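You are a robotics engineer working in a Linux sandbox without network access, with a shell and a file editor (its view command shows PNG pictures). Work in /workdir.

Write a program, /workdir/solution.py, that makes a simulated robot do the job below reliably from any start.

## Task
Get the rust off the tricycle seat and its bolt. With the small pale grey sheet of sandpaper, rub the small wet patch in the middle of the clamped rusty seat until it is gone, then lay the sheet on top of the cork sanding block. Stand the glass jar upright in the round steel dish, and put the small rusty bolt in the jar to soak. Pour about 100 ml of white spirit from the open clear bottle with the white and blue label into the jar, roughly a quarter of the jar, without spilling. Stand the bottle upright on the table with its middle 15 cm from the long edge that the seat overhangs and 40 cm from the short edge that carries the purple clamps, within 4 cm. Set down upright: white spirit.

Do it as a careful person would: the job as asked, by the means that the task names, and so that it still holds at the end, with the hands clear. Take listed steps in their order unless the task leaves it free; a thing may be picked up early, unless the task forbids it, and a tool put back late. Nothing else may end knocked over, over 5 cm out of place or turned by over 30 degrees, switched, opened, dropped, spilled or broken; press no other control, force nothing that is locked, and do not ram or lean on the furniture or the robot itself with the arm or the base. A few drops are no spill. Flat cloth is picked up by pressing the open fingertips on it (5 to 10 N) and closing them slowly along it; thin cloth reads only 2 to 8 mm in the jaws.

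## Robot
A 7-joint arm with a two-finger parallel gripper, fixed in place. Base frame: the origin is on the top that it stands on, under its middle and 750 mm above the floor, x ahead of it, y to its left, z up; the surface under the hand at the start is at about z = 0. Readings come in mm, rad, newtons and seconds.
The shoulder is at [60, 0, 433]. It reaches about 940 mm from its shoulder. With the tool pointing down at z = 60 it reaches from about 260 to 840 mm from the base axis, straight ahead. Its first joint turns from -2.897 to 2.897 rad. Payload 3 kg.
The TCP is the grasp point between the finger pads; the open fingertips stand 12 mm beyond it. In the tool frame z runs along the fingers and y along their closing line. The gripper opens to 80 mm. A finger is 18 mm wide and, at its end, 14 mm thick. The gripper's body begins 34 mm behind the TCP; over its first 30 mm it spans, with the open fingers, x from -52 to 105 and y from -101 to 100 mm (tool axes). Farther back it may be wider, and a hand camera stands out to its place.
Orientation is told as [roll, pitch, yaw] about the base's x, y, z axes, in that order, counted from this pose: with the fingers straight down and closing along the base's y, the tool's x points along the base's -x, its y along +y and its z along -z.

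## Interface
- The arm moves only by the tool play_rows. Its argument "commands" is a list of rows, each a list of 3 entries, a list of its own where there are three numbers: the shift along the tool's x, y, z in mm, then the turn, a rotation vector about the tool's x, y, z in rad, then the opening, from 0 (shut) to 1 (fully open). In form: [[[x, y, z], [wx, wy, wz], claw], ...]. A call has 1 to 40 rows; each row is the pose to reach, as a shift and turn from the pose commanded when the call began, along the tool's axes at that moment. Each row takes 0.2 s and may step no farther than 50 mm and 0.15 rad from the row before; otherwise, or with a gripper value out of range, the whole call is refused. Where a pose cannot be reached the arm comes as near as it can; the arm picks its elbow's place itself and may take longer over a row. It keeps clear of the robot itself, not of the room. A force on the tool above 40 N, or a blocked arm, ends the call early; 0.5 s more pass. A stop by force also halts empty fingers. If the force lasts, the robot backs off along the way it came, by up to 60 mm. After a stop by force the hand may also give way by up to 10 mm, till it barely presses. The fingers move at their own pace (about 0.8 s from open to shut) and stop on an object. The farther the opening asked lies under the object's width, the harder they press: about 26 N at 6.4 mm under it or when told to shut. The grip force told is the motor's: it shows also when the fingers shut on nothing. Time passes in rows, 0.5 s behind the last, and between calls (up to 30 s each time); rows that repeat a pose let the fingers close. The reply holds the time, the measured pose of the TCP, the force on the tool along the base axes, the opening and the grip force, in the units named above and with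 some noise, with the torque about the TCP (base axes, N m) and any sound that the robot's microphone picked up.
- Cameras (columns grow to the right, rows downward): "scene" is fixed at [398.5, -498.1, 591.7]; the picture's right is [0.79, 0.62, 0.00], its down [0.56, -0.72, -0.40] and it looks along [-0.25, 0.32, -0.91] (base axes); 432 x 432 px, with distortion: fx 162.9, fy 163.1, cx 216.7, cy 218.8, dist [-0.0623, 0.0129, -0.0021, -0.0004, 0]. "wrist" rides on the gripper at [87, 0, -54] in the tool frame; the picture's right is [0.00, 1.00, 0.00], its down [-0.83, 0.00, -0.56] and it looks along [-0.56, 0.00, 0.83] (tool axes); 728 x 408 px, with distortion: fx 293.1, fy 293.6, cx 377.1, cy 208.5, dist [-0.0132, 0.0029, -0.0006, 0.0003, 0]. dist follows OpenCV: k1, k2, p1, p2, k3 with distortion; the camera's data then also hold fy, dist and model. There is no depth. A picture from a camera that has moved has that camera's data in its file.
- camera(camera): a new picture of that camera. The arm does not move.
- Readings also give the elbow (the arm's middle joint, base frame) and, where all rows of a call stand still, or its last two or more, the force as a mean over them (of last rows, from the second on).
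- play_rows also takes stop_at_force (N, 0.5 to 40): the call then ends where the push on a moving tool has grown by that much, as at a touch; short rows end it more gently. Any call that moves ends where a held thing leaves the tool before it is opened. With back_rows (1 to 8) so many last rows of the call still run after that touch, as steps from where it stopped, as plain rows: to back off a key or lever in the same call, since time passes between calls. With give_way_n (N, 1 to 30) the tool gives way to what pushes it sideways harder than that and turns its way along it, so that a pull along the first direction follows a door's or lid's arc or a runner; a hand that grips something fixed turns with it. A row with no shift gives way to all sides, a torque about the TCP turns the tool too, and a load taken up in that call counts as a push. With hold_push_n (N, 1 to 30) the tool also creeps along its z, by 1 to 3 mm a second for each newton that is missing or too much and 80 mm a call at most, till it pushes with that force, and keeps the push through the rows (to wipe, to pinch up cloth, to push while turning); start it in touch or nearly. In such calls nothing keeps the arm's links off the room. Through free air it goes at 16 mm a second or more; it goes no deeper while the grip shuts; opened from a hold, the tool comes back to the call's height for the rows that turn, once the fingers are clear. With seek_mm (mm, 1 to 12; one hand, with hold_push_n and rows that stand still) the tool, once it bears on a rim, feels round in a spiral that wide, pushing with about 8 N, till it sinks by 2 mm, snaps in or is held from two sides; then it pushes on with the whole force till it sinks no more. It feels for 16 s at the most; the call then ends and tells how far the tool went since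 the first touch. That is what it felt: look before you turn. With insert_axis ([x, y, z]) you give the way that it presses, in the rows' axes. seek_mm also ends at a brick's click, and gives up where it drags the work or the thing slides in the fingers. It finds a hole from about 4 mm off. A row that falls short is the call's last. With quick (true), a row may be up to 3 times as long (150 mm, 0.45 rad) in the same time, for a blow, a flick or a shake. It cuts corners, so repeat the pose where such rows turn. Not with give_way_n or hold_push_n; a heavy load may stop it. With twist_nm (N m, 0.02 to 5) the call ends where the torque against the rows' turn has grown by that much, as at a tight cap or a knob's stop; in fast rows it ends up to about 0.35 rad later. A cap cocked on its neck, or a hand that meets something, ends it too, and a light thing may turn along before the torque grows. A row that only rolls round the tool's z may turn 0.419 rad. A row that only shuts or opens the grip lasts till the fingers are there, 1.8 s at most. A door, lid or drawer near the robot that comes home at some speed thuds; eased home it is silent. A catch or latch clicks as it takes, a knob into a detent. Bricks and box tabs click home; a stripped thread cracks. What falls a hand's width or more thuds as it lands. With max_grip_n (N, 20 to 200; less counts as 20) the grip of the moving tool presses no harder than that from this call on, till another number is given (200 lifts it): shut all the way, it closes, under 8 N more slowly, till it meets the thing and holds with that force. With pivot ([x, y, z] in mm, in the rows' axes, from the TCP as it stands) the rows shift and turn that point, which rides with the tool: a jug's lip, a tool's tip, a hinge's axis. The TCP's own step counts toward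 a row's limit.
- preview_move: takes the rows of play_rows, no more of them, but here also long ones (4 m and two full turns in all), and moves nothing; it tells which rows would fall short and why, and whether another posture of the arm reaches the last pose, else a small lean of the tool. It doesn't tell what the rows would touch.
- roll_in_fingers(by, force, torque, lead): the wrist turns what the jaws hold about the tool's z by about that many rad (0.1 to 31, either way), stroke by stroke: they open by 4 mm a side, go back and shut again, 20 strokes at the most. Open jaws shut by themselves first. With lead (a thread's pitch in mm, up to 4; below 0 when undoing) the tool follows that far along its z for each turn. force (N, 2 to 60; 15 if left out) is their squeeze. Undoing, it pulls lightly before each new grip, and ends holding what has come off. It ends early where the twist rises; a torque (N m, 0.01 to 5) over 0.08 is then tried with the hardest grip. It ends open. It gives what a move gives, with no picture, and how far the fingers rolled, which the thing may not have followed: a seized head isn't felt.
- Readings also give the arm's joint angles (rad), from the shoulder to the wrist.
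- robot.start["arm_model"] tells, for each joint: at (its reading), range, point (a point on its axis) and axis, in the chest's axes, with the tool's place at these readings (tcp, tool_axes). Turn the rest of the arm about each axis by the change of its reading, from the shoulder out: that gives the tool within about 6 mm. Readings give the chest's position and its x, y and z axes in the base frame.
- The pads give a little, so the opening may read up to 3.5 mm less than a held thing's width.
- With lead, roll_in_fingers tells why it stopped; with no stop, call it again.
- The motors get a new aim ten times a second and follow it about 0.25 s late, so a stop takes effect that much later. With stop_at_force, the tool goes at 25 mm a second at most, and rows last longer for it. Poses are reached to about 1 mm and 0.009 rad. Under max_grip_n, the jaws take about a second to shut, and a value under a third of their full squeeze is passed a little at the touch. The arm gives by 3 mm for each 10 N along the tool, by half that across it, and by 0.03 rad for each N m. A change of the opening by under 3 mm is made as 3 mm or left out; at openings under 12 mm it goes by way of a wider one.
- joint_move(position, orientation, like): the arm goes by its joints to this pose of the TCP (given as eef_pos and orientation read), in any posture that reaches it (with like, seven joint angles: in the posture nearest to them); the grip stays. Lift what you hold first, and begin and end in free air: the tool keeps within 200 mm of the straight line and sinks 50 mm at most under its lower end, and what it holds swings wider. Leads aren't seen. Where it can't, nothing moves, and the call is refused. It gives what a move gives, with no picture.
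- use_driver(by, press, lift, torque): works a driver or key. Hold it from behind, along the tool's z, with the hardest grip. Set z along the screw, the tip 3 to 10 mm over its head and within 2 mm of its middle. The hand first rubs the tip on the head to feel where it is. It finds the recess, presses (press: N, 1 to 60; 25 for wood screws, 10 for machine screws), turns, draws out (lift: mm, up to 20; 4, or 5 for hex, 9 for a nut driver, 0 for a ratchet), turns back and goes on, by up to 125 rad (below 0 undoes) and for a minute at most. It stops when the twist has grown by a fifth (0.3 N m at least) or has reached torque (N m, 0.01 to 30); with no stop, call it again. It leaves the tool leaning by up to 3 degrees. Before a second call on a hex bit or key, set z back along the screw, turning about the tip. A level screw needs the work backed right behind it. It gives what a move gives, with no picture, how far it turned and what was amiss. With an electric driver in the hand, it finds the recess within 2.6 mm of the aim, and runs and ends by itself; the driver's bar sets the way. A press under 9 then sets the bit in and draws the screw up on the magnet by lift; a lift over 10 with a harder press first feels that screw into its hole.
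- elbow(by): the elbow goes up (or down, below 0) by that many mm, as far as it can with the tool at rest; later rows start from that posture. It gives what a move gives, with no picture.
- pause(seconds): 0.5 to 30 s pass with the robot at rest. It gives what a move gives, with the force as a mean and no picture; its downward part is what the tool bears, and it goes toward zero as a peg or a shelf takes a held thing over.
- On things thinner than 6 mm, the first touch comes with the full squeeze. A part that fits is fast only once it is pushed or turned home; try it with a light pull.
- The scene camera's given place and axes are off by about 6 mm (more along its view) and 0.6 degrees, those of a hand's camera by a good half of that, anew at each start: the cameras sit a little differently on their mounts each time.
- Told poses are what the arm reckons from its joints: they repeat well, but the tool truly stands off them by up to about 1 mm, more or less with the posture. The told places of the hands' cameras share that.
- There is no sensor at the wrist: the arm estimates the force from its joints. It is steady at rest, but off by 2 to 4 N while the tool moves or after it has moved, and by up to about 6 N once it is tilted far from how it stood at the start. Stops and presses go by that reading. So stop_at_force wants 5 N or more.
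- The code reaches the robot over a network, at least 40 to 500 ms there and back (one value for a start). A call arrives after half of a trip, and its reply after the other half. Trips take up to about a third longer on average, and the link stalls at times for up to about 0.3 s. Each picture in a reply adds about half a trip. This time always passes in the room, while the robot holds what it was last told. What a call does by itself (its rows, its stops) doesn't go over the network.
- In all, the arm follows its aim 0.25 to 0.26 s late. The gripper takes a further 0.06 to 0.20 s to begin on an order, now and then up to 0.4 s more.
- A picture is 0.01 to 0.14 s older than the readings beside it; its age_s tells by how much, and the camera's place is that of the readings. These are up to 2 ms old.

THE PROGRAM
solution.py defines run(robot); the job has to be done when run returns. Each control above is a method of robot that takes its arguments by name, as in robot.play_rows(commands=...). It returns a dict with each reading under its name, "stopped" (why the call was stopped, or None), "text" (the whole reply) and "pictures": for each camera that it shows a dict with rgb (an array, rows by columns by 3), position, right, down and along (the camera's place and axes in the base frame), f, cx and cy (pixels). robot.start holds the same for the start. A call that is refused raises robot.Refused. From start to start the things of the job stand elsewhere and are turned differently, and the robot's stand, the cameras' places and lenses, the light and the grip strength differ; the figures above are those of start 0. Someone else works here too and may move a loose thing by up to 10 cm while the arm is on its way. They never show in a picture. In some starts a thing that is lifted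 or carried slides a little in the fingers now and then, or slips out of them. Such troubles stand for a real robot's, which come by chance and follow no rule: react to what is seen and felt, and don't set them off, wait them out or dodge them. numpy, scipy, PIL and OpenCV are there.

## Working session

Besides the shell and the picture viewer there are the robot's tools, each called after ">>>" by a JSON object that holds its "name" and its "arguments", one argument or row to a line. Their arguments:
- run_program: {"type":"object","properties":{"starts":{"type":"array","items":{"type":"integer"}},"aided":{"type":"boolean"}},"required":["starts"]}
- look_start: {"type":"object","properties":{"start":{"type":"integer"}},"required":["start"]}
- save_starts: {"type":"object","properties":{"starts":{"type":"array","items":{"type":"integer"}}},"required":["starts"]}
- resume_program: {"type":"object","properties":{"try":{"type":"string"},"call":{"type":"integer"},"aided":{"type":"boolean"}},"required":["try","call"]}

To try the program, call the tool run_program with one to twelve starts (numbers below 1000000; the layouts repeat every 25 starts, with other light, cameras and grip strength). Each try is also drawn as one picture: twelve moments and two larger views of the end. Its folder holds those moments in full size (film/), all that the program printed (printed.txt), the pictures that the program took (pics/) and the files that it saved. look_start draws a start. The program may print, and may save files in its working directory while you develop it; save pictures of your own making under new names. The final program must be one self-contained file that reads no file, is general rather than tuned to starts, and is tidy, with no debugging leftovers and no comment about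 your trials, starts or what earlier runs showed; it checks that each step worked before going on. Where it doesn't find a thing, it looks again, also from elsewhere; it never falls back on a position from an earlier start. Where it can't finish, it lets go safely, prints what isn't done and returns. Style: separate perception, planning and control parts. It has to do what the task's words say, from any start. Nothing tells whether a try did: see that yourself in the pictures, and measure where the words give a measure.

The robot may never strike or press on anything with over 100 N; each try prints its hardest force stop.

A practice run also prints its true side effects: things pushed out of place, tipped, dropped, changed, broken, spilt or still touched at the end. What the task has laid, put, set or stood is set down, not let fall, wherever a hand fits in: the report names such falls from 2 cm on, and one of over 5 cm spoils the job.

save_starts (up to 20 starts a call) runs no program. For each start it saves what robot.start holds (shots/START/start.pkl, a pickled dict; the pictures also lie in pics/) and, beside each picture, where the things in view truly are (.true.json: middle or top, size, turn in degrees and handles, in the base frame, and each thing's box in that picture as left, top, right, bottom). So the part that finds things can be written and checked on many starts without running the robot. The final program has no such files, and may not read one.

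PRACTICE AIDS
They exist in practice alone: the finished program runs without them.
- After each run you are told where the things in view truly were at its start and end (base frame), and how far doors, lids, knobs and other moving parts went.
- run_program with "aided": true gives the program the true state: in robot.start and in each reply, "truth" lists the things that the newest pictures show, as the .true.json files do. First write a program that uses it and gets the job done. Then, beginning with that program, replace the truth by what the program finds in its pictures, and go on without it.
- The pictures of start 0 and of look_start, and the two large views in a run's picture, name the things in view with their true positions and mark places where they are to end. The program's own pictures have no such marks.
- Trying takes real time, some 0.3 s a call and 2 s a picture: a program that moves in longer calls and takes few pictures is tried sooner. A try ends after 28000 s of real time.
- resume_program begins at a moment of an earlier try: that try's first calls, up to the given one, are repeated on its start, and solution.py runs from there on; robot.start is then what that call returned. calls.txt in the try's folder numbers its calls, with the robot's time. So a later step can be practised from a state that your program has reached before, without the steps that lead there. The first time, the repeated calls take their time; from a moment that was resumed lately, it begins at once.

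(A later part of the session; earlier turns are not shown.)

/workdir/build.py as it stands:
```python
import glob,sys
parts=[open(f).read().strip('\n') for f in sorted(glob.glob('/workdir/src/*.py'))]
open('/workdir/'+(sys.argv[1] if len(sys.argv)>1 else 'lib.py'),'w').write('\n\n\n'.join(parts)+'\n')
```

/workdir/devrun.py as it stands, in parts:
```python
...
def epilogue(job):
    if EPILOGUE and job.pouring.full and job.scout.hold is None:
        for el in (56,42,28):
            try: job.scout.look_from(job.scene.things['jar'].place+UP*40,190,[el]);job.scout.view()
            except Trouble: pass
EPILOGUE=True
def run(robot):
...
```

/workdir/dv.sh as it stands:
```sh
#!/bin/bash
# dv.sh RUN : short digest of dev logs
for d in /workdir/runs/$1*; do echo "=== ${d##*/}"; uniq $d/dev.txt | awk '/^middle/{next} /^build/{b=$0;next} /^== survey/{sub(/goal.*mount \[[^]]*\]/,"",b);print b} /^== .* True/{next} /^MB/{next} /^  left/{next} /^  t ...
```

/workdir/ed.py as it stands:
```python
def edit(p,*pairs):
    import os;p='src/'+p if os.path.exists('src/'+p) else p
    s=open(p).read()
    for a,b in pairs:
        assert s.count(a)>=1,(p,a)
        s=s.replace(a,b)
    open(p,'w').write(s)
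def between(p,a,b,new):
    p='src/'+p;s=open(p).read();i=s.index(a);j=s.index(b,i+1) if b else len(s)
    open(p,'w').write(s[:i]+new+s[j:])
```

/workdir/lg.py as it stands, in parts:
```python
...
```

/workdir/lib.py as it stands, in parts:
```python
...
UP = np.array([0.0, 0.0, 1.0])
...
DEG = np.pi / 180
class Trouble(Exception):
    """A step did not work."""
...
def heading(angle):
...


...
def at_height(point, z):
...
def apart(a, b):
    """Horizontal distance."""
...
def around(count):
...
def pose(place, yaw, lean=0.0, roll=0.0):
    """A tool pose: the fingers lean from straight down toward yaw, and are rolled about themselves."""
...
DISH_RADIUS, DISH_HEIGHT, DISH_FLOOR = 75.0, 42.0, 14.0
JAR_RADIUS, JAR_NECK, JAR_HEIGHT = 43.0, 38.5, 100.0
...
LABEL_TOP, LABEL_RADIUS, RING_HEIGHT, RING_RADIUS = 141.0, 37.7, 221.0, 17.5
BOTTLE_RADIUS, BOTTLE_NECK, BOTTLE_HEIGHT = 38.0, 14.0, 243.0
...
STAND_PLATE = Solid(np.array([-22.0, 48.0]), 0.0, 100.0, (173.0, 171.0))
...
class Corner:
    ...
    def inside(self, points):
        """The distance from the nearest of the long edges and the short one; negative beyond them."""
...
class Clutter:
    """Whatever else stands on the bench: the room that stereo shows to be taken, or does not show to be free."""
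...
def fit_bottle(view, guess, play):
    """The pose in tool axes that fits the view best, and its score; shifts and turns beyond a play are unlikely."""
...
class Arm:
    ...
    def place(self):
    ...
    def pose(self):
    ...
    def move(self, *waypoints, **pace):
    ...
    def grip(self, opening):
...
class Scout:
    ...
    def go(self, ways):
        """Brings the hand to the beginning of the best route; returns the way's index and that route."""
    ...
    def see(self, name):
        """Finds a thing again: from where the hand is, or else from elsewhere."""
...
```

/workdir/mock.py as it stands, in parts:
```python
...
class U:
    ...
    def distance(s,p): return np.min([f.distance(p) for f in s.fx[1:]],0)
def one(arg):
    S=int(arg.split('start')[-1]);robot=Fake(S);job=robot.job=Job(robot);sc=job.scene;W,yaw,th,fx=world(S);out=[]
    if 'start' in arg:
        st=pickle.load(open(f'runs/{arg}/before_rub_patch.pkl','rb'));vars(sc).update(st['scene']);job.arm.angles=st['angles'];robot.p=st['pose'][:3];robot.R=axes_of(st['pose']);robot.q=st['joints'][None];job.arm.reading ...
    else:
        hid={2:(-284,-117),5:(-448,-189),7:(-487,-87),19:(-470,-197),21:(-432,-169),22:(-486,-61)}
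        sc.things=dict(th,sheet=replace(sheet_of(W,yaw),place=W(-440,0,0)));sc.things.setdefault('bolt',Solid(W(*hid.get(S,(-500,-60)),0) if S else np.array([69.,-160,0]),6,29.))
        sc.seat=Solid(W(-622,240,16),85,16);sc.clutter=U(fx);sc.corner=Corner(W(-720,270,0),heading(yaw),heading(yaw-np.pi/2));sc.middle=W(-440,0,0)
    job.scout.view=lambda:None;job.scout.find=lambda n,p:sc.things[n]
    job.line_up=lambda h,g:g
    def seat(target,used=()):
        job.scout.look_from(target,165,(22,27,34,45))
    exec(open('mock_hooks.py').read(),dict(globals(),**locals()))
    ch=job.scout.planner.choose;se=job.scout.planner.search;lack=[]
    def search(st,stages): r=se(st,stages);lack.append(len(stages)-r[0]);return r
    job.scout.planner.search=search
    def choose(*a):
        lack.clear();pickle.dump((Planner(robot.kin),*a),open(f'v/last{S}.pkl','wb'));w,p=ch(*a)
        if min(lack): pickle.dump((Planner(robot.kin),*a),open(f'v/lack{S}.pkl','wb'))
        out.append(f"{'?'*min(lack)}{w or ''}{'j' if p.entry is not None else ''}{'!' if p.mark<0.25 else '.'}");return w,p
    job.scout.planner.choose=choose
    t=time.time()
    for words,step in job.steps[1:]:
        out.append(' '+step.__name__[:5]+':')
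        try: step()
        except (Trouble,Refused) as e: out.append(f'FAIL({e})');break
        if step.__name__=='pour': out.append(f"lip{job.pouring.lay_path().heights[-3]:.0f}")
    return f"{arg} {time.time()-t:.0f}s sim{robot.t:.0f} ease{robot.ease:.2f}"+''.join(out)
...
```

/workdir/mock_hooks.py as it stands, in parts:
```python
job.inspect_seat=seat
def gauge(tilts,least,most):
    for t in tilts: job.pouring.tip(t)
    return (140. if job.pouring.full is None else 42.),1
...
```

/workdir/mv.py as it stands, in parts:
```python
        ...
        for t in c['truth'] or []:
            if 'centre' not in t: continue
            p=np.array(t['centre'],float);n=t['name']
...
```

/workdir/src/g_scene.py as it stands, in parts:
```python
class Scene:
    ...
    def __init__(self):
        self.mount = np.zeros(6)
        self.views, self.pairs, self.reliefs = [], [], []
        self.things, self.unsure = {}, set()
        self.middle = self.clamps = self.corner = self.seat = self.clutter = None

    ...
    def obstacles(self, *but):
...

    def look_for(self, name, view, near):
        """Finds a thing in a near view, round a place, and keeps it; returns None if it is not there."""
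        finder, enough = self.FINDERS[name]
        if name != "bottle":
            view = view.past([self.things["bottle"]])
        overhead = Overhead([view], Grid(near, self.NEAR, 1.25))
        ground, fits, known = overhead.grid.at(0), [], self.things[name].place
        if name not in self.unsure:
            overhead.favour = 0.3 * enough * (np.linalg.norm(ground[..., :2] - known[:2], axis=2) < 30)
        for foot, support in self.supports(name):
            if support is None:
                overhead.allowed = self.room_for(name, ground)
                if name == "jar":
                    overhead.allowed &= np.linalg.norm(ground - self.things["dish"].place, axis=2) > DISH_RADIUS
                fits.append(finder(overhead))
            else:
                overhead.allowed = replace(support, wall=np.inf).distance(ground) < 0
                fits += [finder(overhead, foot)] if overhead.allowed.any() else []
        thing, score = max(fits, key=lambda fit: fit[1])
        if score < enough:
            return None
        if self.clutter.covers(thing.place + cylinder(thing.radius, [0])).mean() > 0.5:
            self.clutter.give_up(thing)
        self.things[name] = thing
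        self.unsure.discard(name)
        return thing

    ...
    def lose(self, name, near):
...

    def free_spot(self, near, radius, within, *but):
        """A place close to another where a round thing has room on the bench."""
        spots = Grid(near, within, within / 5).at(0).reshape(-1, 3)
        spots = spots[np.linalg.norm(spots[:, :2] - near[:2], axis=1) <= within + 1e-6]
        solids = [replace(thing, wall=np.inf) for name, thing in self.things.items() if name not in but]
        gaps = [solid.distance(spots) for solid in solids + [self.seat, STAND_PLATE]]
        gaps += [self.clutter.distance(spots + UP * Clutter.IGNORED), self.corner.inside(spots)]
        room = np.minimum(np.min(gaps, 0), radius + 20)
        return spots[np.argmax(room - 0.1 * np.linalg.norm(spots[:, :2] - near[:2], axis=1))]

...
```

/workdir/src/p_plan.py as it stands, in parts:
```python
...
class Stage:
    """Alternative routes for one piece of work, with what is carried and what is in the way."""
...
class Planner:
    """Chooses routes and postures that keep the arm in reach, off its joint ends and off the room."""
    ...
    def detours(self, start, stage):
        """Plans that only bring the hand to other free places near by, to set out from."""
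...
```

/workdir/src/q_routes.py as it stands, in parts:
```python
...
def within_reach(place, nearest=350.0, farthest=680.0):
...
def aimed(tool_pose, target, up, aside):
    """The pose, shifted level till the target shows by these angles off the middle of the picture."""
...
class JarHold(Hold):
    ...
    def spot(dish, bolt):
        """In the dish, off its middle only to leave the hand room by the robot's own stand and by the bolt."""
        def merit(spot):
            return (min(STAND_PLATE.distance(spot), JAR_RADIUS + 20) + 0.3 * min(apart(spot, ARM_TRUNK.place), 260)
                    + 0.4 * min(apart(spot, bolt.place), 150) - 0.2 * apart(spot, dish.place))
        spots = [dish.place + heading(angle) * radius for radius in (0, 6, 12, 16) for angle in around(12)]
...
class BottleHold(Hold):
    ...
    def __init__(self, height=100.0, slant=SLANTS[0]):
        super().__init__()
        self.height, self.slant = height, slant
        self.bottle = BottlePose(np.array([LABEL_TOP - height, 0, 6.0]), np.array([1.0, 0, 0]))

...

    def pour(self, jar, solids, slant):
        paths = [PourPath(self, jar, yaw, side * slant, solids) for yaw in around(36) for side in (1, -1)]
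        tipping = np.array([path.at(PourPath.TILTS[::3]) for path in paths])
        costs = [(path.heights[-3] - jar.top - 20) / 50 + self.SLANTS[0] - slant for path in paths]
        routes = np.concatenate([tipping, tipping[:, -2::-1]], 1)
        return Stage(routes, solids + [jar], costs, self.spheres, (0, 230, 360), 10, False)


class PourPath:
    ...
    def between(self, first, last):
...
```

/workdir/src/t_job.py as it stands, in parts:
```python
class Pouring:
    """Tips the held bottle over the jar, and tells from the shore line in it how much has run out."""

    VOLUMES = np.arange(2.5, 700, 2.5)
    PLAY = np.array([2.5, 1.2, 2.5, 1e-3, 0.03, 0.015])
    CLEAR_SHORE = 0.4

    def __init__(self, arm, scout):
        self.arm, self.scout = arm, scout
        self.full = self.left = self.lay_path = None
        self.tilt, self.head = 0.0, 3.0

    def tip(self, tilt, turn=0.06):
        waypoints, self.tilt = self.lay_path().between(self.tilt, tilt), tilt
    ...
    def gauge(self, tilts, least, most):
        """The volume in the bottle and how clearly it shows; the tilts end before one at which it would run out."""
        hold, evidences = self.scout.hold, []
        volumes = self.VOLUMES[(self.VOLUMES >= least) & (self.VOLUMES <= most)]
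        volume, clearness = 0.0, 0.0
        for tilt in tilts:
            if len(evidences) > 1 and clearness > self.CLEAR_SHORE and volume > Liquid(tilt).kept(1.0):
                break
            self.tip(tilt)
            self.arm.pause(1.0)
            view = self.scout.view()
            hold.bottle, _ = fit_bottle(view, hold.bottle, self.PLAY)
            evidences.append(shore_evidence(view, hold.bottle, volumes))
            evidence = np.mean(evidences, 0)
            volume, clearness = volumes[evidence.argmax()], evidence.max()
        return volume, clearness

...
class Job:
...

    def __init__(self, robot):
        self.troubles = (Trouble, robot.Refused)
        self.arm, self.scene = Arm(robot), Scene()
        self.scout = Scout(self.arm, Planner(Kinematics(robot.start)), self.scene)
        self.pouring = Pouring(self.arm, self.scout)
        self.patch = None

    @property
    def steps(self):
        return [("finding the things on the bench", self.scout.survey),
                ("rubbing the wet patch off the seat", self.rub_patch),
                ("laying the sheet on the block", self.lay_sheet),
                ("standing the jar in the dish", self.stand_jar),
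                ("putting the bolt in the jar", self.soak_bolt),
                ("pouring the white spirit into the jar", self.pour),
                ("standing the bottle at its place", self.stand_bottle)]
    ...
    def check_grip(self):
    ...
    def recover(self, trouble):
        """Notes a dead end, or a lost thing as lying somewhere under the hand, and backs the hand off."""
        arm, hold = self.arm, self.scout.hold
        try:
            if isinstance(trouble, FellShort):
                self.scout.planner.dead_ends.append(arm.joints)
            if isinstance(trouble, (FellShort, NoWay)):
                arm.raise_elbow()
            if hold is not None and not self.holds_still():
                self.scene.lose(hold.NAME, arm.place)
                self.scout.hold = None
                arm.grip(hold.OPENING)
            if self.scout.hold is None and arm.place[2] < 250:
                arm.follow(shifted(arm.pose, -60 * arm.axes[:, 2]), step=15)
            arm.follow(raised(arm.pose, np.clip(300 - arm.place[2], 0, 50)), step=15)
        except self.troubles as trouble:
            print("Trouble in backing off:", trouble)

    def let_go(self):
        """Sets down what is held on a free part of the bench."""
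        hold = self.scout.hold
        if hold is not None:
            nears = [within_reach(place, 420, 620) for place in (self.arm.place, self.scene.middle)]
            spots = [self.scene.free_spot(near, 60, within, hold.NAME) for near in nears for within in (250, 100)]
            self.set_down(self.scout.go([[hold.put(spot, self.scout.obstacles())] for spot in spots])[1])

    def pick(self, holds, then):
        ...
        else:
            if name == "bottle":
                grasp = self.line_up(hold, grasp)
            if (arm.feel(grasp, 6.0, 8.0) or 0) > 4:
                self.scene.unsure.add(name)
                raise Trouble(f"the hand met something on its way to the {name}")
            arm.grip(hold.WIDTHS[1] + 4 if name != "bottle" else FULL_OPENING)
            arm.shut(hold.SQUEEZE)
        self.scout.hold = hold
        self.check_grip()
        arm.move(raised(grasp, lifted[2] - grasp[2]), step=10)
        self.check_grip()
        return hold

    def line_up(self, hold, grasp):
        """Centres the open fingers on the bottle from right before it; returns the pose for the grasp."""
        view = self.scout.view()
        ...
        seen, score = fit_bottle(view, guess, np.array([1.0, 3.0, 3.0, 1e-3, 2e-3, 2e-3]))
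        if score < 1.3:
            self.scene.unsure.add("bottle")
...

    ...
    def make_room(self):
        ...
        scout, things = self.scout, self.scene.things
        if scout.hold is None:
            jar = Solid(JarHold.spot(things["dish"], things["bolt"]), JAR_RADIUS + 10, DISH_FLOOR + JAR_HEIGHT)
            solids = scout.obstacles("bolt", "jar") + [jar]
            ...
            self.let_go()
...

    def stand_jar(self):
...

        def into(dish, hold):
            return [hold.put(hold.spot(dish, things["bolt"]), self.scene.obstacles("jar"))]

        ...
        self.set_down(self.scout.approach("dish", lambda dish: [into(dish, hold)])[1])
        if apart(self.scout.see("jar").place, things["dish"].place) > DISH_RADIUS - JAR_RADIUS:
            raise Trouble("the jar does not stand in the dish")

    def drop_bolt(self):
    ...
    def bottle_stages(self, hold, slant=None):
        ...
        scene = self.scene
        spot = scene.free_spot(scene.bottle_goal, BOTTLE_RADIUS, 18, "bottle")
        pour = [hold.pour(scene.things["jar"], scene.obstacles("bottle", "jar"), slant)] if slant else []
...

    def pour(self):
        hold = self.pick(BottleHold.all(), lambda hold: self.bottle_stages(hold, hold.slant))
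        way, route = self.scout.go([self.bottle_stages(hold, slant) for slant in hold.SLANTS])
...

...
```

```bash
cd /workdir && export OMP_NUM_THREADS=1 OPENBLAS_NUM_THREADS=1 && sed -i "s/if 'centre' not in t: continue/if 'centre' not in t or 'battery' in t['name']: continue/" mv.py
python - <<'E'
from ed import *
between('g_scene.py','    def free_spot','    @property','''    def room_at(self, spots, name):
        """How far some spots on the bench are from all things but one, and from the edges."""
        solids = [replace(thing, wall=np.inf) for other, thing in self.things.items() if other != name]
        gaps = [solid.distance(spots) for solid in solids + [self.seat, STAND_PLATE]]
        return np.min(gaps + [self.clutter.distance(spots + UP * Clutter.IGNORED), self.corner.inside(spots)], 0)

    def free_spot(self, near, name, within=18.0):
        """The spot close to a place where a thing has the most room."""
        spots = at_height(near, 0) + np.vstack([heading(around(12)) * radius for radius in np.linspace(0, within, 4)])
        room = np.minimum(self.room_at(spots, name), self.things[name].radius + 20)
        return spots[np.argmax(room - 0.1 * np.linalg.norm(spots[:, :2] - near[:2], axis=1))]

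    def bare_spots(self, name):
        """Spots that are known to be bare, since things have lain there or are to; the thing's own comes last."""
        places = [self.vacated[other] for other in sorted(self.vacated, key=lambda other: other == name)]
        spots = [self.free_spot(place, name) for place in [self.bottle_goal, *places]]
        return [spot for spot in spots if self.room_at(spot, name) > self.things[name].radius] or spots[-1:]

''')
edit('g_scene.py',('self.things, self.unsure = {}, set()\n','self.things, self.unsure, self.vacated = {}, set(), {}\n'),
('''    def look_for(self, name, view, near):''','''    def look_for(self, name, view, near, held=None):'''),
('''        if name != "bottle":
            view = view.past''','''        if "bottle" not in (name, held):
            view = view.past'''))
edit('q_routes.py',('np.array([LABEL_TOP - height, 0, 6.0])','np.array([LABEL_TOP - height, 0, 5.0])'),
('''    def pour(self, jar, solids, slant):''','''    def glance(self, here, jar, solids):
        """Out to a pose with the bottle tipped part way, where the jar shows next to it, and back."""
        routes, costs = [], []
        for turn, side, lean, height in itertools.product((0, -0.5, 0.5), (1, -1), (65, 80), (140, 190)):
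            aside = pose(UP * (jar.top + height), here[3] + turn, lean * DEG, np.pi + side * 45 * DEG)
            routes.append([here, aimed(aside, at_height(jar.place, jar.top), 16 * DEG, side * 38 * DEG), here])
            costs.append(abs(turn) / 2 + lean / 50 + height / 300)
        return Stage(np.array(routes), solids, np.array(costs), self.spheres, (0,), 10, False)

    def pour(self, jar, solids, slant):'''))
edit('t_job.py',('PLAY = np.array([2.5, 1.2, 2.5, 1e-3, 0.03, 0.015])\n    CLEAR_SHORE = 0.4','PLAY = np.array([2.0, 1.0, 2.0, 1e-3, 0.02, 0.008])\n    CLEAR_OUTLINE, CLEAR_SHORE = 1.1, 0.5'),
('''            hold.bottle, _ = fit_bottle(view, hold.bottle, self.PLAY)
''','''            bottle, score = fit_bottle(view, hold.bottle, self.PLAY)
            if score > self.CLEAR_OUTLINE:
                hold.bottle = bottle
'''),
('if score < 1.3:','if score < 1.5:'),
('''            nears = [within_reach(place, 420, 620) for place in (self.arm.place, self.scene.middle)]
            spots = [self.scene.free_spot(near, 60, within, hold.NAME) for near in nears for within in (250, 100)]
''','''            spots = self.scene.bare_spots(hold.NAME)
'''),
('''        self.scout.hold = hold
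        self.check_grip()
''','''        self.scout.hold = hold
        self.check_grip()
        if self.scene.things[name].place[2] == 0:
            self.scene.vacated.setdefault(name, self.scene.things[name].place)
'''),
('''                self.scene.lose(hold.NAME, arm.place)
                self.scout.hold = None
                arm.grip(hold.OPENING)
''','''                self.scout.hold = None
                if hold.NAME == "bolt" and apart(arm.place, self.scene.things["jar"].place) < JAR_NECK - 10:
                    del self.scene.things["bolt"]
                else:
                    self.scene.lose(hold.NAME, arm.place)
'''),
('scene.free_spot(scene.bottle_goal, BOTTLE_RADIUS, 18, "bottle")','scene.free_spot(scene.bottle_goal, "bottle")'),
('''    def pour(self):
''','''    def check_jar(self, hold):
        """Makes sure that the jar is still under the bottle, if the arm has room for a glance."""
        jar = self.scene.things["jar"]
        with suppress(NoWay):
            _, (_, aside, back) = self.scout.go([[hold.glance(self.arm.pose, jar, self.scout.obstacles())]])
            self.arm.move(aside, **hold.PACE)
            seen = self.scene.look_for("jar", self.scout.view(), jar.place, hold.NAME)
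            self.arm.move(back, **hold.PACE)
            if seen is None or np.linalg.norm(seen.place - jar.place) > 12:
                self.scene.unsure |= {"dish", "jar"}
                raise Trouble("the jar is not under the bottle")

    def pour(self):
'''),
('''        self.check_grip()
        yaw, slant = route[0, 3],''','''        self.check_jar(hold)
        self.check_grip()
        yaw, slant = self.arm.angles[0],'''))
edit('mock_hooks.py',('job.inspect_seat=seat','job.inspect_seat=seat\nsc.look_for=lambda n,*a:sc.things[n]\nvars(sc).setdefault("vacated",{})'))
edit('devrun.py',('EPILOGUE=True','EPILOGUE=True'),('for el in (56,42,28):','for el in (36,):'),("190,[el])","190,[el,28,45])"))
E
python build.py; time python mock.py 043_start104 043_start112 042_start100 043_start123 | cut -c1-200
```

```text
043_start104 98s sim251 ease0.11 rub_p:.j..j. lay_s:j! stand:j.2j.! soak_:1.3! pour:2j.1!!lip131 stand:!
043_start112 69s sim244 ease0.39 rub_p:.... lay_s:j. stand:3.2j.. soak_:3.3! pour:j..!lip139 stand:.
042_start100 56s sim240 ease0.55 rub_p:.j..j. lay_s:. stand:5!1.3.. soak_:.3! pour:j..!lip131 stand:.
043_start123 60s sim203 ease0.24 rub_p:.4j!.j. lay_s:. stand:.3.. soak_:.5! pour:j..!lip131 stand:.
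real	2m38.676s
user	4m31.757s
sys	0m8.534s
```

```bash
cd /workdir && export OMP_NUM_THREADS=1 OPENBLAS_NUM_THREADS=1 && python - <<'E'
from ed import *
edit('t_job.py',
('''                if hold.NAME == "bolt" and apart(arm.place, self.scene.things["jar"].place) < JAR_NECK - 10:
                    del self.scene.things["bolt"]
                else:
                    self.scene.lose(hold.NAME, arm.place)
''','''                if hold.NAME == "bolt" and self.scene.jar_in_dish and apart(arm.place, things["jar"].place) < 28:
                    del things["bolt"]
                else:
                    self.scene.lose(hold.NAME, arm.place)
                    arm.grip(hold.OPENING)
'''),
('''        arm, hold = self.arm, self.scout.hold
        try:
            if isinstance(trouble, FellShort):''','''        arm, hold, things = self.arm, self.scout.hold, self.scene.things
        try:
            if isinstance(trouble, FellShort):'''),
('''        if scout.hold is None:
            jar = Solid''','''        if scout.hold is None and "bolt" in things:
            jar = Solid'''),
('hold.spot(dish, things["bolt"])','hold.spot(dish, things.get("bolt"))'),
('''        if apart(self.scout.see("jar").place, things["dish"].place) > DISH_RADIUS - JAR_RADIUS:
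''','''        self.scout.see("jar")
        if not self.scene.jar_in_dish:
'''),
('''    def pour(self):
''','''    def pour(self):
        if not self.scene.jar_in_dish:
            self.stand_jar()
'''))
edit('q_routes.py',('+ 0.4 * min(apart(spot, bolt.place), 150) - 0.2','+ 0.4 * min(apart(spot, bolt.place) if bolt else 0, 150) - 0.2'))
edit('g_scene.py',('''    @property
    def bottle_goal''','''    @property
    def jar_in_dish(self):
        jar, dish = self.things["jar"], self.things["dish"]
        return jar.place[2] > 0 and apart(jar.place, dish.place) < DISH_RADIUS - JAR_RADIUS

    @property
    def bottle_goal'''))
E
python build.py; python mock.py 7 | cut -c1-200; cat solution.py
```

```text
7 49s sim214 ease0.40 rub_p:.1... lay_s:j. stand:1.2.. soak_:1.3! pour:j..!lip131 stand:.
import sys;sys.path.insert(0,"/workdir")
from devrun import run
```

>>> {"name": "run_program", "arguments": {
  "starts": [129,137,126,128,130],
  "aided": true
}}

```text
start 129: the program ran to its end; ended at 572 s after 195 calls; force stops 0; side effects: none; picture: runs/044_start129/film.png
truly, at the start (base frame, mm): sandpaper middle [219.0, 318.0, 1.0], its own corners [[174.0, 324.0, 0.0], [245.0, 280.0, 0.0], [265.0, 312.0, 0.0], [194.0, 357.0, 0.0]], 100% lying open; sanding block middle [505.0, 349.0, 15.0], turned -40.0 degrees; glass jar middle [59.0, 293.0, 50.0], turned 114.0 degrees; steel parts dish middle [249.0, -7.0, 21.0], turned -149.0 degrees; white spirit bottle middle [368.0, 373.0, 122.0], turned 39.0 degrees; work table top [530.0, 7.0, 0.0], turned -45.0 degrees; cordless drill gear slider middle [451.0, 16.0, 238.0], slid to 0.0 (shut 0.0, open 14.0); lamp head middle [570.0, 158.0, 218.0], turned to 0.0 degrees (shut -30.0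, open 30.0); cordless drill middle [458.0, 9.0, 146.0], turned -45.0 degrees; lamp button middle [558.0, 171.0, 145.0], slid to -0.0 (shut 0.0, open 4.0); cordless drill wire brush middle [560.0, -94.0, 202.0], turned to 0.0 degrees (shut 0.0, open 360.0); work lamp middle [575.0, 153.0, 142.0], turned 133.0 degrees; grey primer can cap middle [702.0, 129.0, 186.0], turned -35.0 degrees; battery pack middle [438.0, 28.0, 28.0], turned -45.0 degrees; battery pack middle [575.0, 153.0, 28.0], turned 133.0 degrees; red paint can cap middle [765.0, 72.0, 186.0], turned -60.0 degrees
truly, at the end (base frame, mm): sandpaper middle [500.0, 362.0, 35.0], its own corners [[468.0, 380.0, 30.0], [499.0, 325.0, 30.0], [531.0, 345.0, 30.0], [502.0, 398.0, 31.0]], 85% lying open; sanding block middle [504.0, 351.0, 15.0], turned -40.0 degrees; glass jar middle [259.0, -17.0, 64.0], turned 65.0 degrees; steel parts dish middle [249.0, -7.0, 21.0], turned -148.0 degrees; white spirit bottle middle [386.0, 322.0, 122.0], turned -26.0 degrees; work table top [530.0, 7.0, 0.0], turned -45.0 degrees; cordless drill middle [458.0, 9.0, 146.0], turned -45.0 degrees; cordless drill gear slider middle [451.0, 16.0, 238.0], slid to 0.0 (shut 0.0, open 14.0); battery pack middle [438.0, 28.0, 28.0], turned -45.0 degrees; wire brush middle [436.0, -193.0, 20.0], turned -45.0 degrees; cotton rag middle [268.0, -298.0, 4.0], its own corners [[240.0, -188.0, 12.0], [379.0, -273.0, 3.0], [301.0, -409.0, 3.0], [158.0, -322.0, 3.0]], 100% lying open; cordless drill wire brush middle [560.0, -94.0, 202.0], turned to 0.0 degrees (shut 0.0, open 360.0); lamp button middle [558.0, 171.0, 145.0], slid to -0.0 (shut 0.0, open 4.0); work lamp middle [575.0, 153.0, 142.0], turned 133.0 degrees; lamp head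 middle [570.0, 158.0, 218.0], turned to 0.0 degrees (shut -30.0, open 30.0); battery pack middle [575.0, 153.0, 28.0], turned 133.0 degrees
truly, parts that move: cordless drill gear slider slides from 0 (shut) to 14 (open) mm: 0 at the start, 0 to 0 on the way, 0 at the end; lamp head turns from -30 (shut) to 30 (open) degrees: 0 at the start, 0 to 0 on the way, 0 at the end; lamp button slides from 0 (shut) to 4 (open) mm: -0 at the start, -0 to -0 on the way, -0 at the end; cordless drill wire brush turns from 0 (shut) to 360 (open) degrees: 0 at the start, 0 to 0 on the way, 0 at the end; cordless drill reversing slider slides from 0 (shut) to 6 (open) mm: 0 at the start, 0 to 0 on the way, 0 at the end; side clamp release lever turns from 0 (shut) to 12 (open) degrees: -0 at the start, -0 to -0 on the way, -0 at the end; corner clamp release lever turns from 0 (shut) to 12 (open) degrees: -0 at the start, -0 to -0 on the way, -0 at the end; side clamp jaw slides from 0 (shut) to 195 (open) mm: 45.6 at the start, 45.6 to 45.6 on the way, 45.6 at the end
The job is done.

start 137: the program ran to its end; ended at 184 s after 80 calls; force stops 0; side effects: none; picture: runs/044_start137/film.png
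truly, at the start (base frame, mm): sandpaper middle [380.0, 70.0, 1.0], its own corners [[352.0, 107.0, 0.0], [371.0, 25.0, 0.0], [408.0, 33.0, 0.0], [389.0, 115.0, 0.0]], 100% lying open; sanding block middle [470.0, 56.0, 15.0], turned 13.0 degrees; glass jar middle [107.0, 275.0, 50.0], turned -153.0 degrees; steel parts dish middle [168.0, -203.0, 21.0], turned -82.0 degrees; white spirit bottle middle [498.0, -163.0, 122.0], turned -175.0 degrees; tricycle seat middle [594.0, 250.0, 8.0], turned -90.0 degrees; side bar clamp middle [467.0, 345.0, -112.0], turned -77.0 degrees; side clamp release lever middle [458.0, 383.0, -40.0], turned to -0.0 degrees (shut 0.0, open 12.0); corner bar clamp middle [630.0, 351.0, -112.0], turned -88.0 degrees; side clamp jaw middle [459.0, 377.0, -72.0], slid to 45.6 (shut 0.0, open 195.0); corner clamp release lever middle [629.0, 389.0, -40.0], turned to -0.0 degrees (shut 0.0, open 12.0)
truly, at the end (base frame, mm): sandpaper middle [380.0, 70.0, 1.0], its own corners [[352.0, 107.0, 0.0], [371.0, 25.0, 0.0], [408.0, 33.0, 0.0], [389.0, 115.0, 0.0]], 100% lying open; sanding block middle [470.0, 56.0, 15.0], turned 13.0 degrees; glass jar middle [107.0, 275.0, 50.0], turned -153.0 degrees; steel parts dish middle [168.0, -203.0, 21.0], turned -82.0 degrees; white spirit bottle middle [498.0, -163.0, 122.0], turned -175.0 degrees; tricycle seat middle [594.0, 250.0, 8.0], turned -90.0 degrees; corner bar clamp middle [630.0, 351.0, -112.0], turned -88.0 degrees; side bar clamp middle [467.0, 345.0, -112.0], turned -77.0 degrees; corner clamp release lever middle [629.0, 389.0, -40.0], turned to -0.0 degrees (shut 0.0, open 12.0)
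truly, parts that move: side clamp release lever turns from 0 (shut) to 12 (open) degrees: -0 at the start, -0 to -0 on the way, -0 at the end; side clamp jaw slides from 0 (shut) to 195 (open) mm: 45.6 at the start, 45.6 to 45.6 on the way, 45.6 at the end; corner clamp release lever turns from 0 (shut) to 12 (open) degrees: -0 at the start, -0 to -0 on the way, -0 at the end; lamp head turns from -30 (shut) to 30 (open) degrees: 0 at the start, 0 to 0 on the way, 0 at the end; lamp button slides from 0 (shut) to 4 (open) mm: -0 at the start, -0 to -0 on the way, -0 at the end; cordless drill wire brush turns from 0 (shut) to 360 (open) degrees: 0 at the start, 0 to 0 on the way, 0 at the end; corner clamp jaw slides from 0 (shut) to 195 (open) mm: 45.6 at the start, 45.6 to 45.6 on the way, 45.6 at the end; side clamp trigger turns from 0 (shut) to 17 (open) degrees: -0 at the start, -0 to -0 on the way, -0 at the end
Trouble: it found no way there; nothing moved
Trouble: it found no way there; nothing moved
Trouble: it found no way there; nothing moved
Trouble: it found no way there; nothing moved
Trouble: it found no way there; nothing moved
Not done: rubbing the wet patch off the seat; laying the sheet on the block; standing the jar in the dish; putting the bolt in the jar; pouring the white spirit into the jar; standing the bottle at its place

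start 126: the program ran to its end; ended at 592 s after 237 calls; force stops 0; side effects: none; picture: runs/044_start126/film.png
truly, at the start (base frame, mm): sandpaper middle [460.0, -78.0, 1.0], its own corners [[466.0, -32.0, 0.0], [421.0, -103.0, 0.0], [454.0, -123.0, 0.0], [498.0, -52.0, 0.0]], 100% lying open; sanding block middle [542.0, -146.0, 15.0], turned 105.0 degrees; glass jar middle [370.0, 145.0, 50.0], turned -171.0 degrees; steel parts dish middle [249.0, -40.0, 21.0], turned -48.0 degrees; rusty bolt middle [429.0, -195.0, 15.0], turned -118.0 degrees; white spirit bottle middle [478.0, -260.0, 122.0], turned 165.0 degrees; lamp head middle [300.0, -429.0, 218.0], turned to 0.0 degrees (shut -30.0, open 30.0); lamp button middle [313.0, -417.0, 145.0], slid to -0.0 (shut 0.0, open 4.0); work lamp middle [295.0, -433.0, 142.0], turned 43.0 degrees; cordless drill middle [150.0, -316.0, 146.0], turned -135.0 degrees; battery pack middle [295.0, -433.0, 28.0], turned 43.0 degrees; battery pack middle [170.0, -297.0, 28.0], turned -135.0 degrees; grey primer spray can middle [271.0, -561.0, 90.0], turned -125.0 degrees
truly, at the end (base frame, mm): sandpaper middle [460.0, -78.0, 5.0], its own corners [[481.0, -53.0, 5.0], [425.0, -69.0, 4.0], [437.0, -105.0, 4.0], [492.0, -88.0, 5.0]], 77% lying open; sanding block middle [542.0, -146.0, 15.0], turned 105.0 degrees; glass jar middle [370.0, 145.0, 50.0], turned -171.0 degrees; steel parts dish middle [249.0, -40.0, 21.0], turned -48.0 degrees; white spirit bottle middle [478.0, -260.0, 122.0], turned 165.0 degrees; tricycle seat middle [738.0, -102.0, 8.0], turned -135.0 degrees; side bar clamp middle [716.0, 55.0, -112.0], turned -122.0 degrees; side clamp release lever middle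 [736.0, 88.0, -40.0], turned to -0.0 degrees (shut 0.0, open 12.0); side clamp jaw middle [733.0, 84.0, -72.0], slid to 45.6 (shut 0.0, open 195.0); battery pack middle [170.0, -297.0, 28.0], turned -135.0 degrees; cordless drill middle [150.0, -316.0, 146.0], turned -135.0 degrees; work lamp middle [295.0, -433.0, 142.0], turned 43.0 degrees; lamp head middle [300.0, -429.0, 218.0], turned to 0.0 degrees (shut -30.0, open 30.0); battery pack middle [295.0, -433.0, 28.0], turned 43.0 degrees; corner bar clamp middle [835.0, -56.0, -112.0], turned -133.0 degrees; side clamp trigger middle [762.0, 129.0, -93.0], turned to -0.0 degrees (shut 0.0, open 17.0)
truly, parts that move: lamp head turns from -30 (shut) to 30 (open) degrees: 0 at the start, 0 to 0 on the way, 0 at the end; lamp button slides from 0 (shut) to 4 (open) mm: -0 at the start, -0 to -0 on the way, -0 at the end; cordless drill reversing slider slides from 0 (shut) to 6 (open) mm: 0 at the start, 0 to 0 on the way, 0 at the end; cordless drill wire brush turns from 0 (shut) to 360 (open) degrees: 0 at the start, 0 to 0 on the way, 0 at the end; cordless drill gear slider slides from 0 (shut) to 14 (open) mm: 0 at the start, 0 to 0 on the way, 0 at the end; cordless drill trigger slides from 0 (shut) to 9 (open) mm: -0 at the start, -0 to -0 on the way, -0 at the end; side clamp release lever turns from 0 (shut) to 12 (open) degrees: -0 at the start, -0 to -0 on the way, -0 at the end; corner clamp release lever turns from 0 (shut) to 12 (open) degrees: -0 at the start, -0 to -0 on the way, -0 at the end
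Trouble: it found no way there; nothing moved
Trouble: it found no way there; nothing moved
Trouble: it found no way there; nothing moved
Trouble: it found no way there; nothing moved
Trouble: it found no way there; nothing moved
Not done: rubbing the wet patch off the seat; laying the sheet on the block; standing the jar in the dish; putting the bolt in the jar; pouring the white spirit into the jar; standing the bottle at its place

start 128: the program ran to its end; ended at 500 s after 184 calls; force stops 0; side effects: none; picture: runs/044_start128/film.png
truly, at the start (base frame, mm): sandpaper middle [290.0, 248.0, 1.0], its own corners [[244.0, 254.0, 0.0], [315.0, 209.0, 0.0], [336.0, 241.0, 0.0], [264.0, 286.0, 0.0]], 100% lying open; sanding block middle [429.0, 401.0, 15.0], turned -45.0 degrees; glass jar middle [81.0, 308.0, 50.0], turned -64.0 degrees; steel parts dish middle [275.0, -22.0, 21.0], turned -160.0 degrees; white spirit bottle middle [542.0, 259.0, 122.0], turned 12.0 degrees; work table top [601.0, -63.0, 0.0], turned -45.0 degrees; lamp head middle [641.0, 88.0, 218.0], turned to 0.0 degrees (shut -30.0, open 30.0); lamp button middle [629.0, 101.0, 145.0], slid to -0.0 (shut 0.0, open 4.0); cordless drill gear slider middle [522.0, -55.0, 238.0], slid to 0.0 (shut 0.0, open 14.0); work lamp middle [646.0, 83.0, 142.0], turned 133.0 degrees; cordless drill reversing slider middle [518.0, -46.0, 158.0], slid to 0.0 (shut 0.0, open 6.0); cordless drill middle [529.0, -62.0, 146.0], turned -45.0 degrees; battery pack middle [646.0, 83.0, 28.0], turned 133.0 degrees; grey primer can cap middle [773.0, 59.0, 186.0], turned -35.0 degrees; tricycle seat middle [314.0, 526.0, 8.0], turned -45.0 degrees
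truly, at the end (base frame, mm): sandpaper middle [422.0, 400.0, 34.0], its own corners [[388.0, 409.0, 38.0], [431.0, 365.0, 31.0], [457.0, 393.0, 30.0], [415.0, 435.0, 37.0]], 73% lying open; sanding block middle [429.0, 401.0, 15.0], turned -45.0 degrees; glass jar middle [288.0, -23.0, 64.0], turned -104.0 degrees; steel parts dish middle [275.0, -22.0, 21.0], turned -160.0 degrees; white spirit bottle middle [455.0, 250.0, 122.0], turned 27.0 degrees; work table top [601.0, -63.0, 0.0], turned -45.0 degrees; cordless drill middle [529.0, -62.0, 146.0], turned -45.0 degrees; battery pack middle [509.0, -42.0, 28.0], turned -45.0 degrees; cordless drill gear slider middle [522.0, -55.0, 238.0], slid to 0.0 (shut 0.0, open 14.0); lamp button middle [629.0, 101.0, 145.0], slid to -0.0 (shut 0.0, open 4.0); work lamp middle [646.0, 83.0, 142.0], turned 133.0 degrees; lamp head middle [641.0, 88.0, 218.0], turned to 0.0 degrees (shut -30.0, open 30.0); battery pack middle [646.0, 83.0, 28.0], turned 133.0 degrees; cordless drill wire brush middle [631.0, -164.0, 202.0], turned to 0.0 degrees (shut 0.0, open 360.0); wing nut middle [663.0, -19.0, 28.0], turned -45.0 degrees; wire brush middle [507.0, -264.0, 20.0], turned -45.0 degrees
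truly, parts that move: lamp head turns from -30 (shut) to 30 (open) degrees: 0 at the start, 0 to 0 on the way, 0 at the end; lamp button slides from 0 (shut) to 4 (open) mm: -0 at the start, -0 to -0 on the way, -0 at the end; cordless drill gear slider slides from 0 (shut) to 14 (open) mm: 0 at the start, 0 to 0 on the way, 0 at the end; cordless drill reversing slider slides from 0 (shut) to 6 (open) mm: 0 at the start, 0 to 0 on the way, 0 at the end; cordless drill wire brush turns from 0 (shut) to 360 (open) degrees: 0 at the start, 0 to 0 on the way, 0 at the end; corner clamp release lever turns from 0 (shut) to 12 (open) degrees: -0 at the start, -0 to -0 on the way, -0 at the end; side clamp release lever turns from 0 (shut) to 12 (open) degrees: -0 at the start, -0 to -0 on the way, -0 at the end; corner clamp jaw slides from 0 (shut) to 195 (open) mm: 45.6 at the start, 45.6 to 45.6 on the way, 45.6 at the end
Trouble: the bolt does not go into the jar's mouth
The job is done.

start 130: the program ran to its end; ended at 562 s after 198 calls; force stops 0; side effects: none; picture: runs/044_start130/film.png
truly, at the start (base frame, mm): sandpaper middle [389.0, -148.0, 1.0], its own corners [[395.0, -103.0, 0.0], [351.0, -174.0, 0.0], [383.0, -194.0, 0.0], [427.0, -123.0, 0.0]], 100% lying open; sanding block middle [486.0, -213.0, 15.0], turned 119.0 degrees; glass jar middle [512.0, 16.0, 50.0], turned 83.0 degrees; steel parts dish middle [182.0, -170.0, 21.0], turned 55.0 degrees; white spirit bottle middle [386.0, -315.0, 122.0], turned 126.0 degrees
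truly, at the end (base frame, mm): sandpaper middle [485.0, -213.0, 34.0], its own corners [[450.0, -189.0, 35.0], [487.0, -256.0, 35.0], [520.0, -238.0, 35.0], [484.0, -171.0, 35.0]], 100% lying open; sanding block middle [486.0, -213.0, 15.0], turned 119.0 degrees; glass jar middle [188.0, -183.0, 64.0], turned 131.0 degrees; steel parts dish middle [182.0, -170.0, 21.0], turned 55.0 degrees; white spirit bottle middle [394.0, -318.0, 122.0], turned 125.0 degrees; cordless drill middle [80.0, -387.0, 146.0], turned -135.0 degrees; battery pack middle [99.0, -368.0, 28.0], turned -135.0 degrees; wire brush middle [-122.0, -366.0, 20.0], turned -135.0 degrees
truly, parts that move: lamp head turns from -30 (shut) to 30 (open) degrees: 0 at the start, 0 to 0 on the way, 0 at the end; cordless drill gear slider slides from 0 (shut) to 14 (open) mm: 0 at the start, 0 to 0 on the way, 0 at the end; cordless drill wire brush turns from 0 (shut) to 360 (open) degrees: 0 at the start, 0 to 0 on the way, 0 at the end; side clamp release lever turns from 0 (shut) to 12 (open) degrees: -0 at the start, -0 to -0 on the way, -0 at the end; corner clamp release lever turns from 0 (shut) to 12 (open) degrees: -0 at the start, -0 to -0 on the way, -0 at the end; side clamp jaw slides from 0 (shut) to 195 (open) mm: 45.6 at the start, 45.6 to 45.6 on the way, 45.6 at the end; corner clamp jaw slides from 0 (shut) to 195 (open) mm: 45.6 at the start, 45.6 to 45.6 on the way, 45.6 at the end; lamp button slides from 0 (shut) to 4 (open) mm: -0 at the start, -0 to -0 on the way, -0 at the end
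The job is done.
```

```bash
cd /workdir
./dv.sh 044 130 | grep -v "^== .*False" | awk '{k=$0; if(k!=p)print; p=k}' | grep -v "gauge" | cut -c1-140 | head -70; grep -h gauge runs/044*/dev.txt | cut -c1-110
```

```text
=== 044_start126
build True 70s [0.51, 0.82, 0.54, 1.09, 0.82, 0.67] ['0.5', '1.0', '2.0', '1.5', '1.9', '392.7'] {'bolt'}
 choose raised NoWay('there is no clear way for the arm') in clear_doubts/locate/look_from/go
#38 look bolt None [0.67, 0.65, 0.66] 
#39 look bolt None [0.6, 0.57] 
#40 look bolt None [0.62, 0.56] 
 choose raised NoWay('there is no clear way for the arm') in clear_doubts/locate/look_from/go
#41 patch [-619. 238.3] 1112 0.45
held sheet w 2.0 grip 41.6 t 284.3
 choose raised NoWay('there is no clear way for the arm') in clear_doubts/locate/look_from/go
#55 look bolt None [0.66, 0.66] 
 choose raised NoWay('there is no clear way for the arm') in clear_doubts/locate/look_from/go
#56 look bolt None [0.65, 0.59, 0.57] 
 choose raised NoWay('there is no clear way for the arm') in clear_doubts/locate/look_from/go
#57 look bolt None [0.53, 0.51, 0.66] 
 choose raised NoWay('there is no clear way for the arm') in clear_doubts/locate/look_from/go
 touch 8.1 w 2.2
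=== 044_start128
build True 69s [0.57, 0.87, 0.5, 0.99, 0.75, 0.94] ['2.8', '0.5', '1.5', '3.8', '2.7', '0.9'] 
#26 patch [-615.3 240.9] 1241 0.33
held sheet w 2.1 grip 15.4 t 175.8
#28 rest 0.36 [-616.4 239.9]
#29 look block [-449.9 201.9 0. ] [1.36] err 4.6
#30 look sheet [-442.9 201.9 30. ] [0.44, 0.89, 0.37] err 11.3
held jar w 5.0 grip 39.6 t 273.4
held bolt w 4.6 grip 40.1 t 306.6
 plan approach way5 mark -0.11 lean -35 2s
 plan approach way5 mark -0.07 lean -35 2s
held bottle w 71.4 grip 20.9 t 368.2
 plan check_jar way0 mark -0.81 lean 90 0s
=== 044_start129
build True 70s [0.58, 0.84, 0.54, 0.95, 0.77, 0.92] ['1.0', '1.6', '2.0', '3.0', '1.6', '1.3'] 
#26 patch [-618.6 239.1] 1102 0.37
held sheet w 2.2 grip 42.3 t 184.3
#28 rest 0.41 [-617.2 241.1]
#30 look sheet [-283.8 230.8 30. ] [0.65, 0.93] err 11.4
held jar w 5.2 grip 41.6 t 305.0
 touch 6.2 w 4.4
held bolt w 5.2 grip 41.7 t 344.3
 plan approach way5 mark -0.62 lean -35 3s
held bottle w 71.0 grip 20.7 t 412.9
 plan check_jar way0 mark -0.65 lean 90 0s
=== 044_start130
build True 69s [0.55, 0.8, 0.53, 1.06, 0.75, 0.94] ['1.1', '2.6', '0.7', '1.6', '2.5', '0.4'] 
#26 patch [-618.1 240. ] 1124 0.39
held sheet w 2.5 grip 5.3 t 197.4
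#28 rest 0.41 [-621. 236.1]
held jar w 5.5 grip 39.2 t 317.5
held bolt w 5.0 grip 38.9 t 350.1
 plan approach way5 mark -0.14 lean -35 3s
held bottle w 71.0 grip 20.2 t 402.3
 plan check_jar way0 mark -0.28 lean 90 0s
=== 044_start137
build True 68s [0.55, 0.81, 0.47, 1.0, 0.8, 0.93] ['1.6', '1.1', '0.5', '1.8', '1.0', '0.6'] 
#26 patch [-619.6 239. ] 1138 0.57
 pick raised Refused('it found no way there; nothing moved') in rub_patch/take_sheet
#44 gauge [130.0, 0.97] [20.5 -0.5  7.9] [ 0.5 -1.9] w 71.6 tilt 88.0 true (array([21.7,  0.3,  7.8]), 88)
#47 gauge [67.5, 1.16] [20.1 -0.2  8.3] [ 0.3 -2. ] w 71.2 tilt 85.8 true (array([22. , -0.1,  7.6]), 86)
#50 gauge [35.0, 1.08] [20.3 -0.4  8.2] [ 0.4 -2.1] w 71.0 tilt 86.4 true (array([22.3, -0.1,  7.7]), 87)
#43 gauge [130.0, 0.96] [21.4 -0.1  8.4] [ 0.7 -1.2] w 71.0 tilt 88.0 true (array([21.9, -0.3,  7.6]), 88)
#46 gauge [62.5, 1.0] [21.2 -0.1  8.6] [ 0.9 -1.6] w 70.7 tilt 85.8 true (array([21.9,  0.2,  7.7]), 86)
#49 gauge [35.0, 0.78] [20.8  0.   9. ] [ 0.8 -1.6] w 70.3 tilt 86.4 true (array([21.4,  0.1,  8.2]), 86)
#43 gauge [135.0, 1.0] [19.7  0.   7.4] [-0.2 -1.8] w 70.5 tilt 88.0 true (array([21.6,  0.2,  5.8]), 88)
#46 gauge [80.0, 1.06] [19.9  0.3  7.2] [-0.4 -1.7] w 70.5 tilt 85.5 true (array([22. , -0.5,  6.1]), 86)
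#49 gauge [42.5, 1.05] [19.9 -0.   7.4] [-0.2 -1.8] w 70.5 tilt 85.9 true (array([21.4, -0.2,  6.2]), 86)
#52 gauge [30.0, 1.09] [19.8 -0.2  7.5] [-0.1 -1.7] w 70.5 tilt 86.2 true (array([21.9, -0.2,  6.2]), 86)
```

```bash
cd /workdir && grep -h -B1 -A1 joint_move runs/044_start137/calls.txt | cut -c1-260 | head -12; grep -c joint_move runs/04[2-4]*/calls.txt; ls runs/044_start137
```

```text
17 22.2 s play_rows
18 29.5 s joint_move
19 30.5 s play_rows
--
43 91.5 s play_rows
44 93.9 s joint_move
45 94.9 s play_rows
--
49 97.4 s play_rows
50 104.7 s joint_move
51 105.9 s play_rows
runs/042_start100/calls.txt:4
runs/042_start104/calls.txt:9
runs/042_start112/calls.txt:6
runs/042_start115/calls.txt:5
runs/042_start121/calls.txt:6
runs/043_start102/calls.txt:5
runs/043_start104/calls.txt:9
runs/043_start112/calls.txt:16
runs/043_start121/calls.txt:5
runs/043_start123/calls.txt:5
runs/044_start126/calls.txt:11
runs/044_start128/calls.txt:2
runs/044_start129/calls.txt:8
runs/044_start130/calls.txt:6
runs/044_start137/calls.txt:3
before_let_go.pkl
before_rub_patch.pkl
before_survey.pkl
calls.txt
dev.txt
film
film.png
log
pics
printed.txt
solution.py
```

```bash
cd /workdir && export OMP_NUM_THREADS=1 OPENBLAS_NUM_THREADS=1 && cat crops.py | head -20; python crops.py 044_start126 429 -195 15
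```

```text
"""crops.py run x y z [half] : crops round a base point in all logged pictures"""
import sys,pickle,glob
from lib import *
from lg import sheet,label
run=glob.glob(f'runs/{sys.argv[1]}*')[0];p=np.array([[float(a) for a in sys.argv[2:5]]]);h=int(sys.argv[5]) if len(sys.argv)>5 else 40;ims=[]
for f in sorted(glob.glob(run+'/log/*.pkl')):
    c=pickle.load(open(f,'rb'));v=View(c,c['tcp'],c['axes'],c['width']);v.correct(c['mount'])
    if v.sees(p).any():
        x,y=v.project(p)[0];im=cv2.resize(cv2.getRectSubPix(np.asarray(c['rgb'],np.uint8),(2*h,2*h),(x,y)),(160,160),interpolation=cv2.INTER_CUBIC)
        ims.append(label(im,f"{f[-7:-4]} {np.linalg.norm(v.place-p):.0f}",0.45))
sheet(ims[:24],8,scale=1)
```

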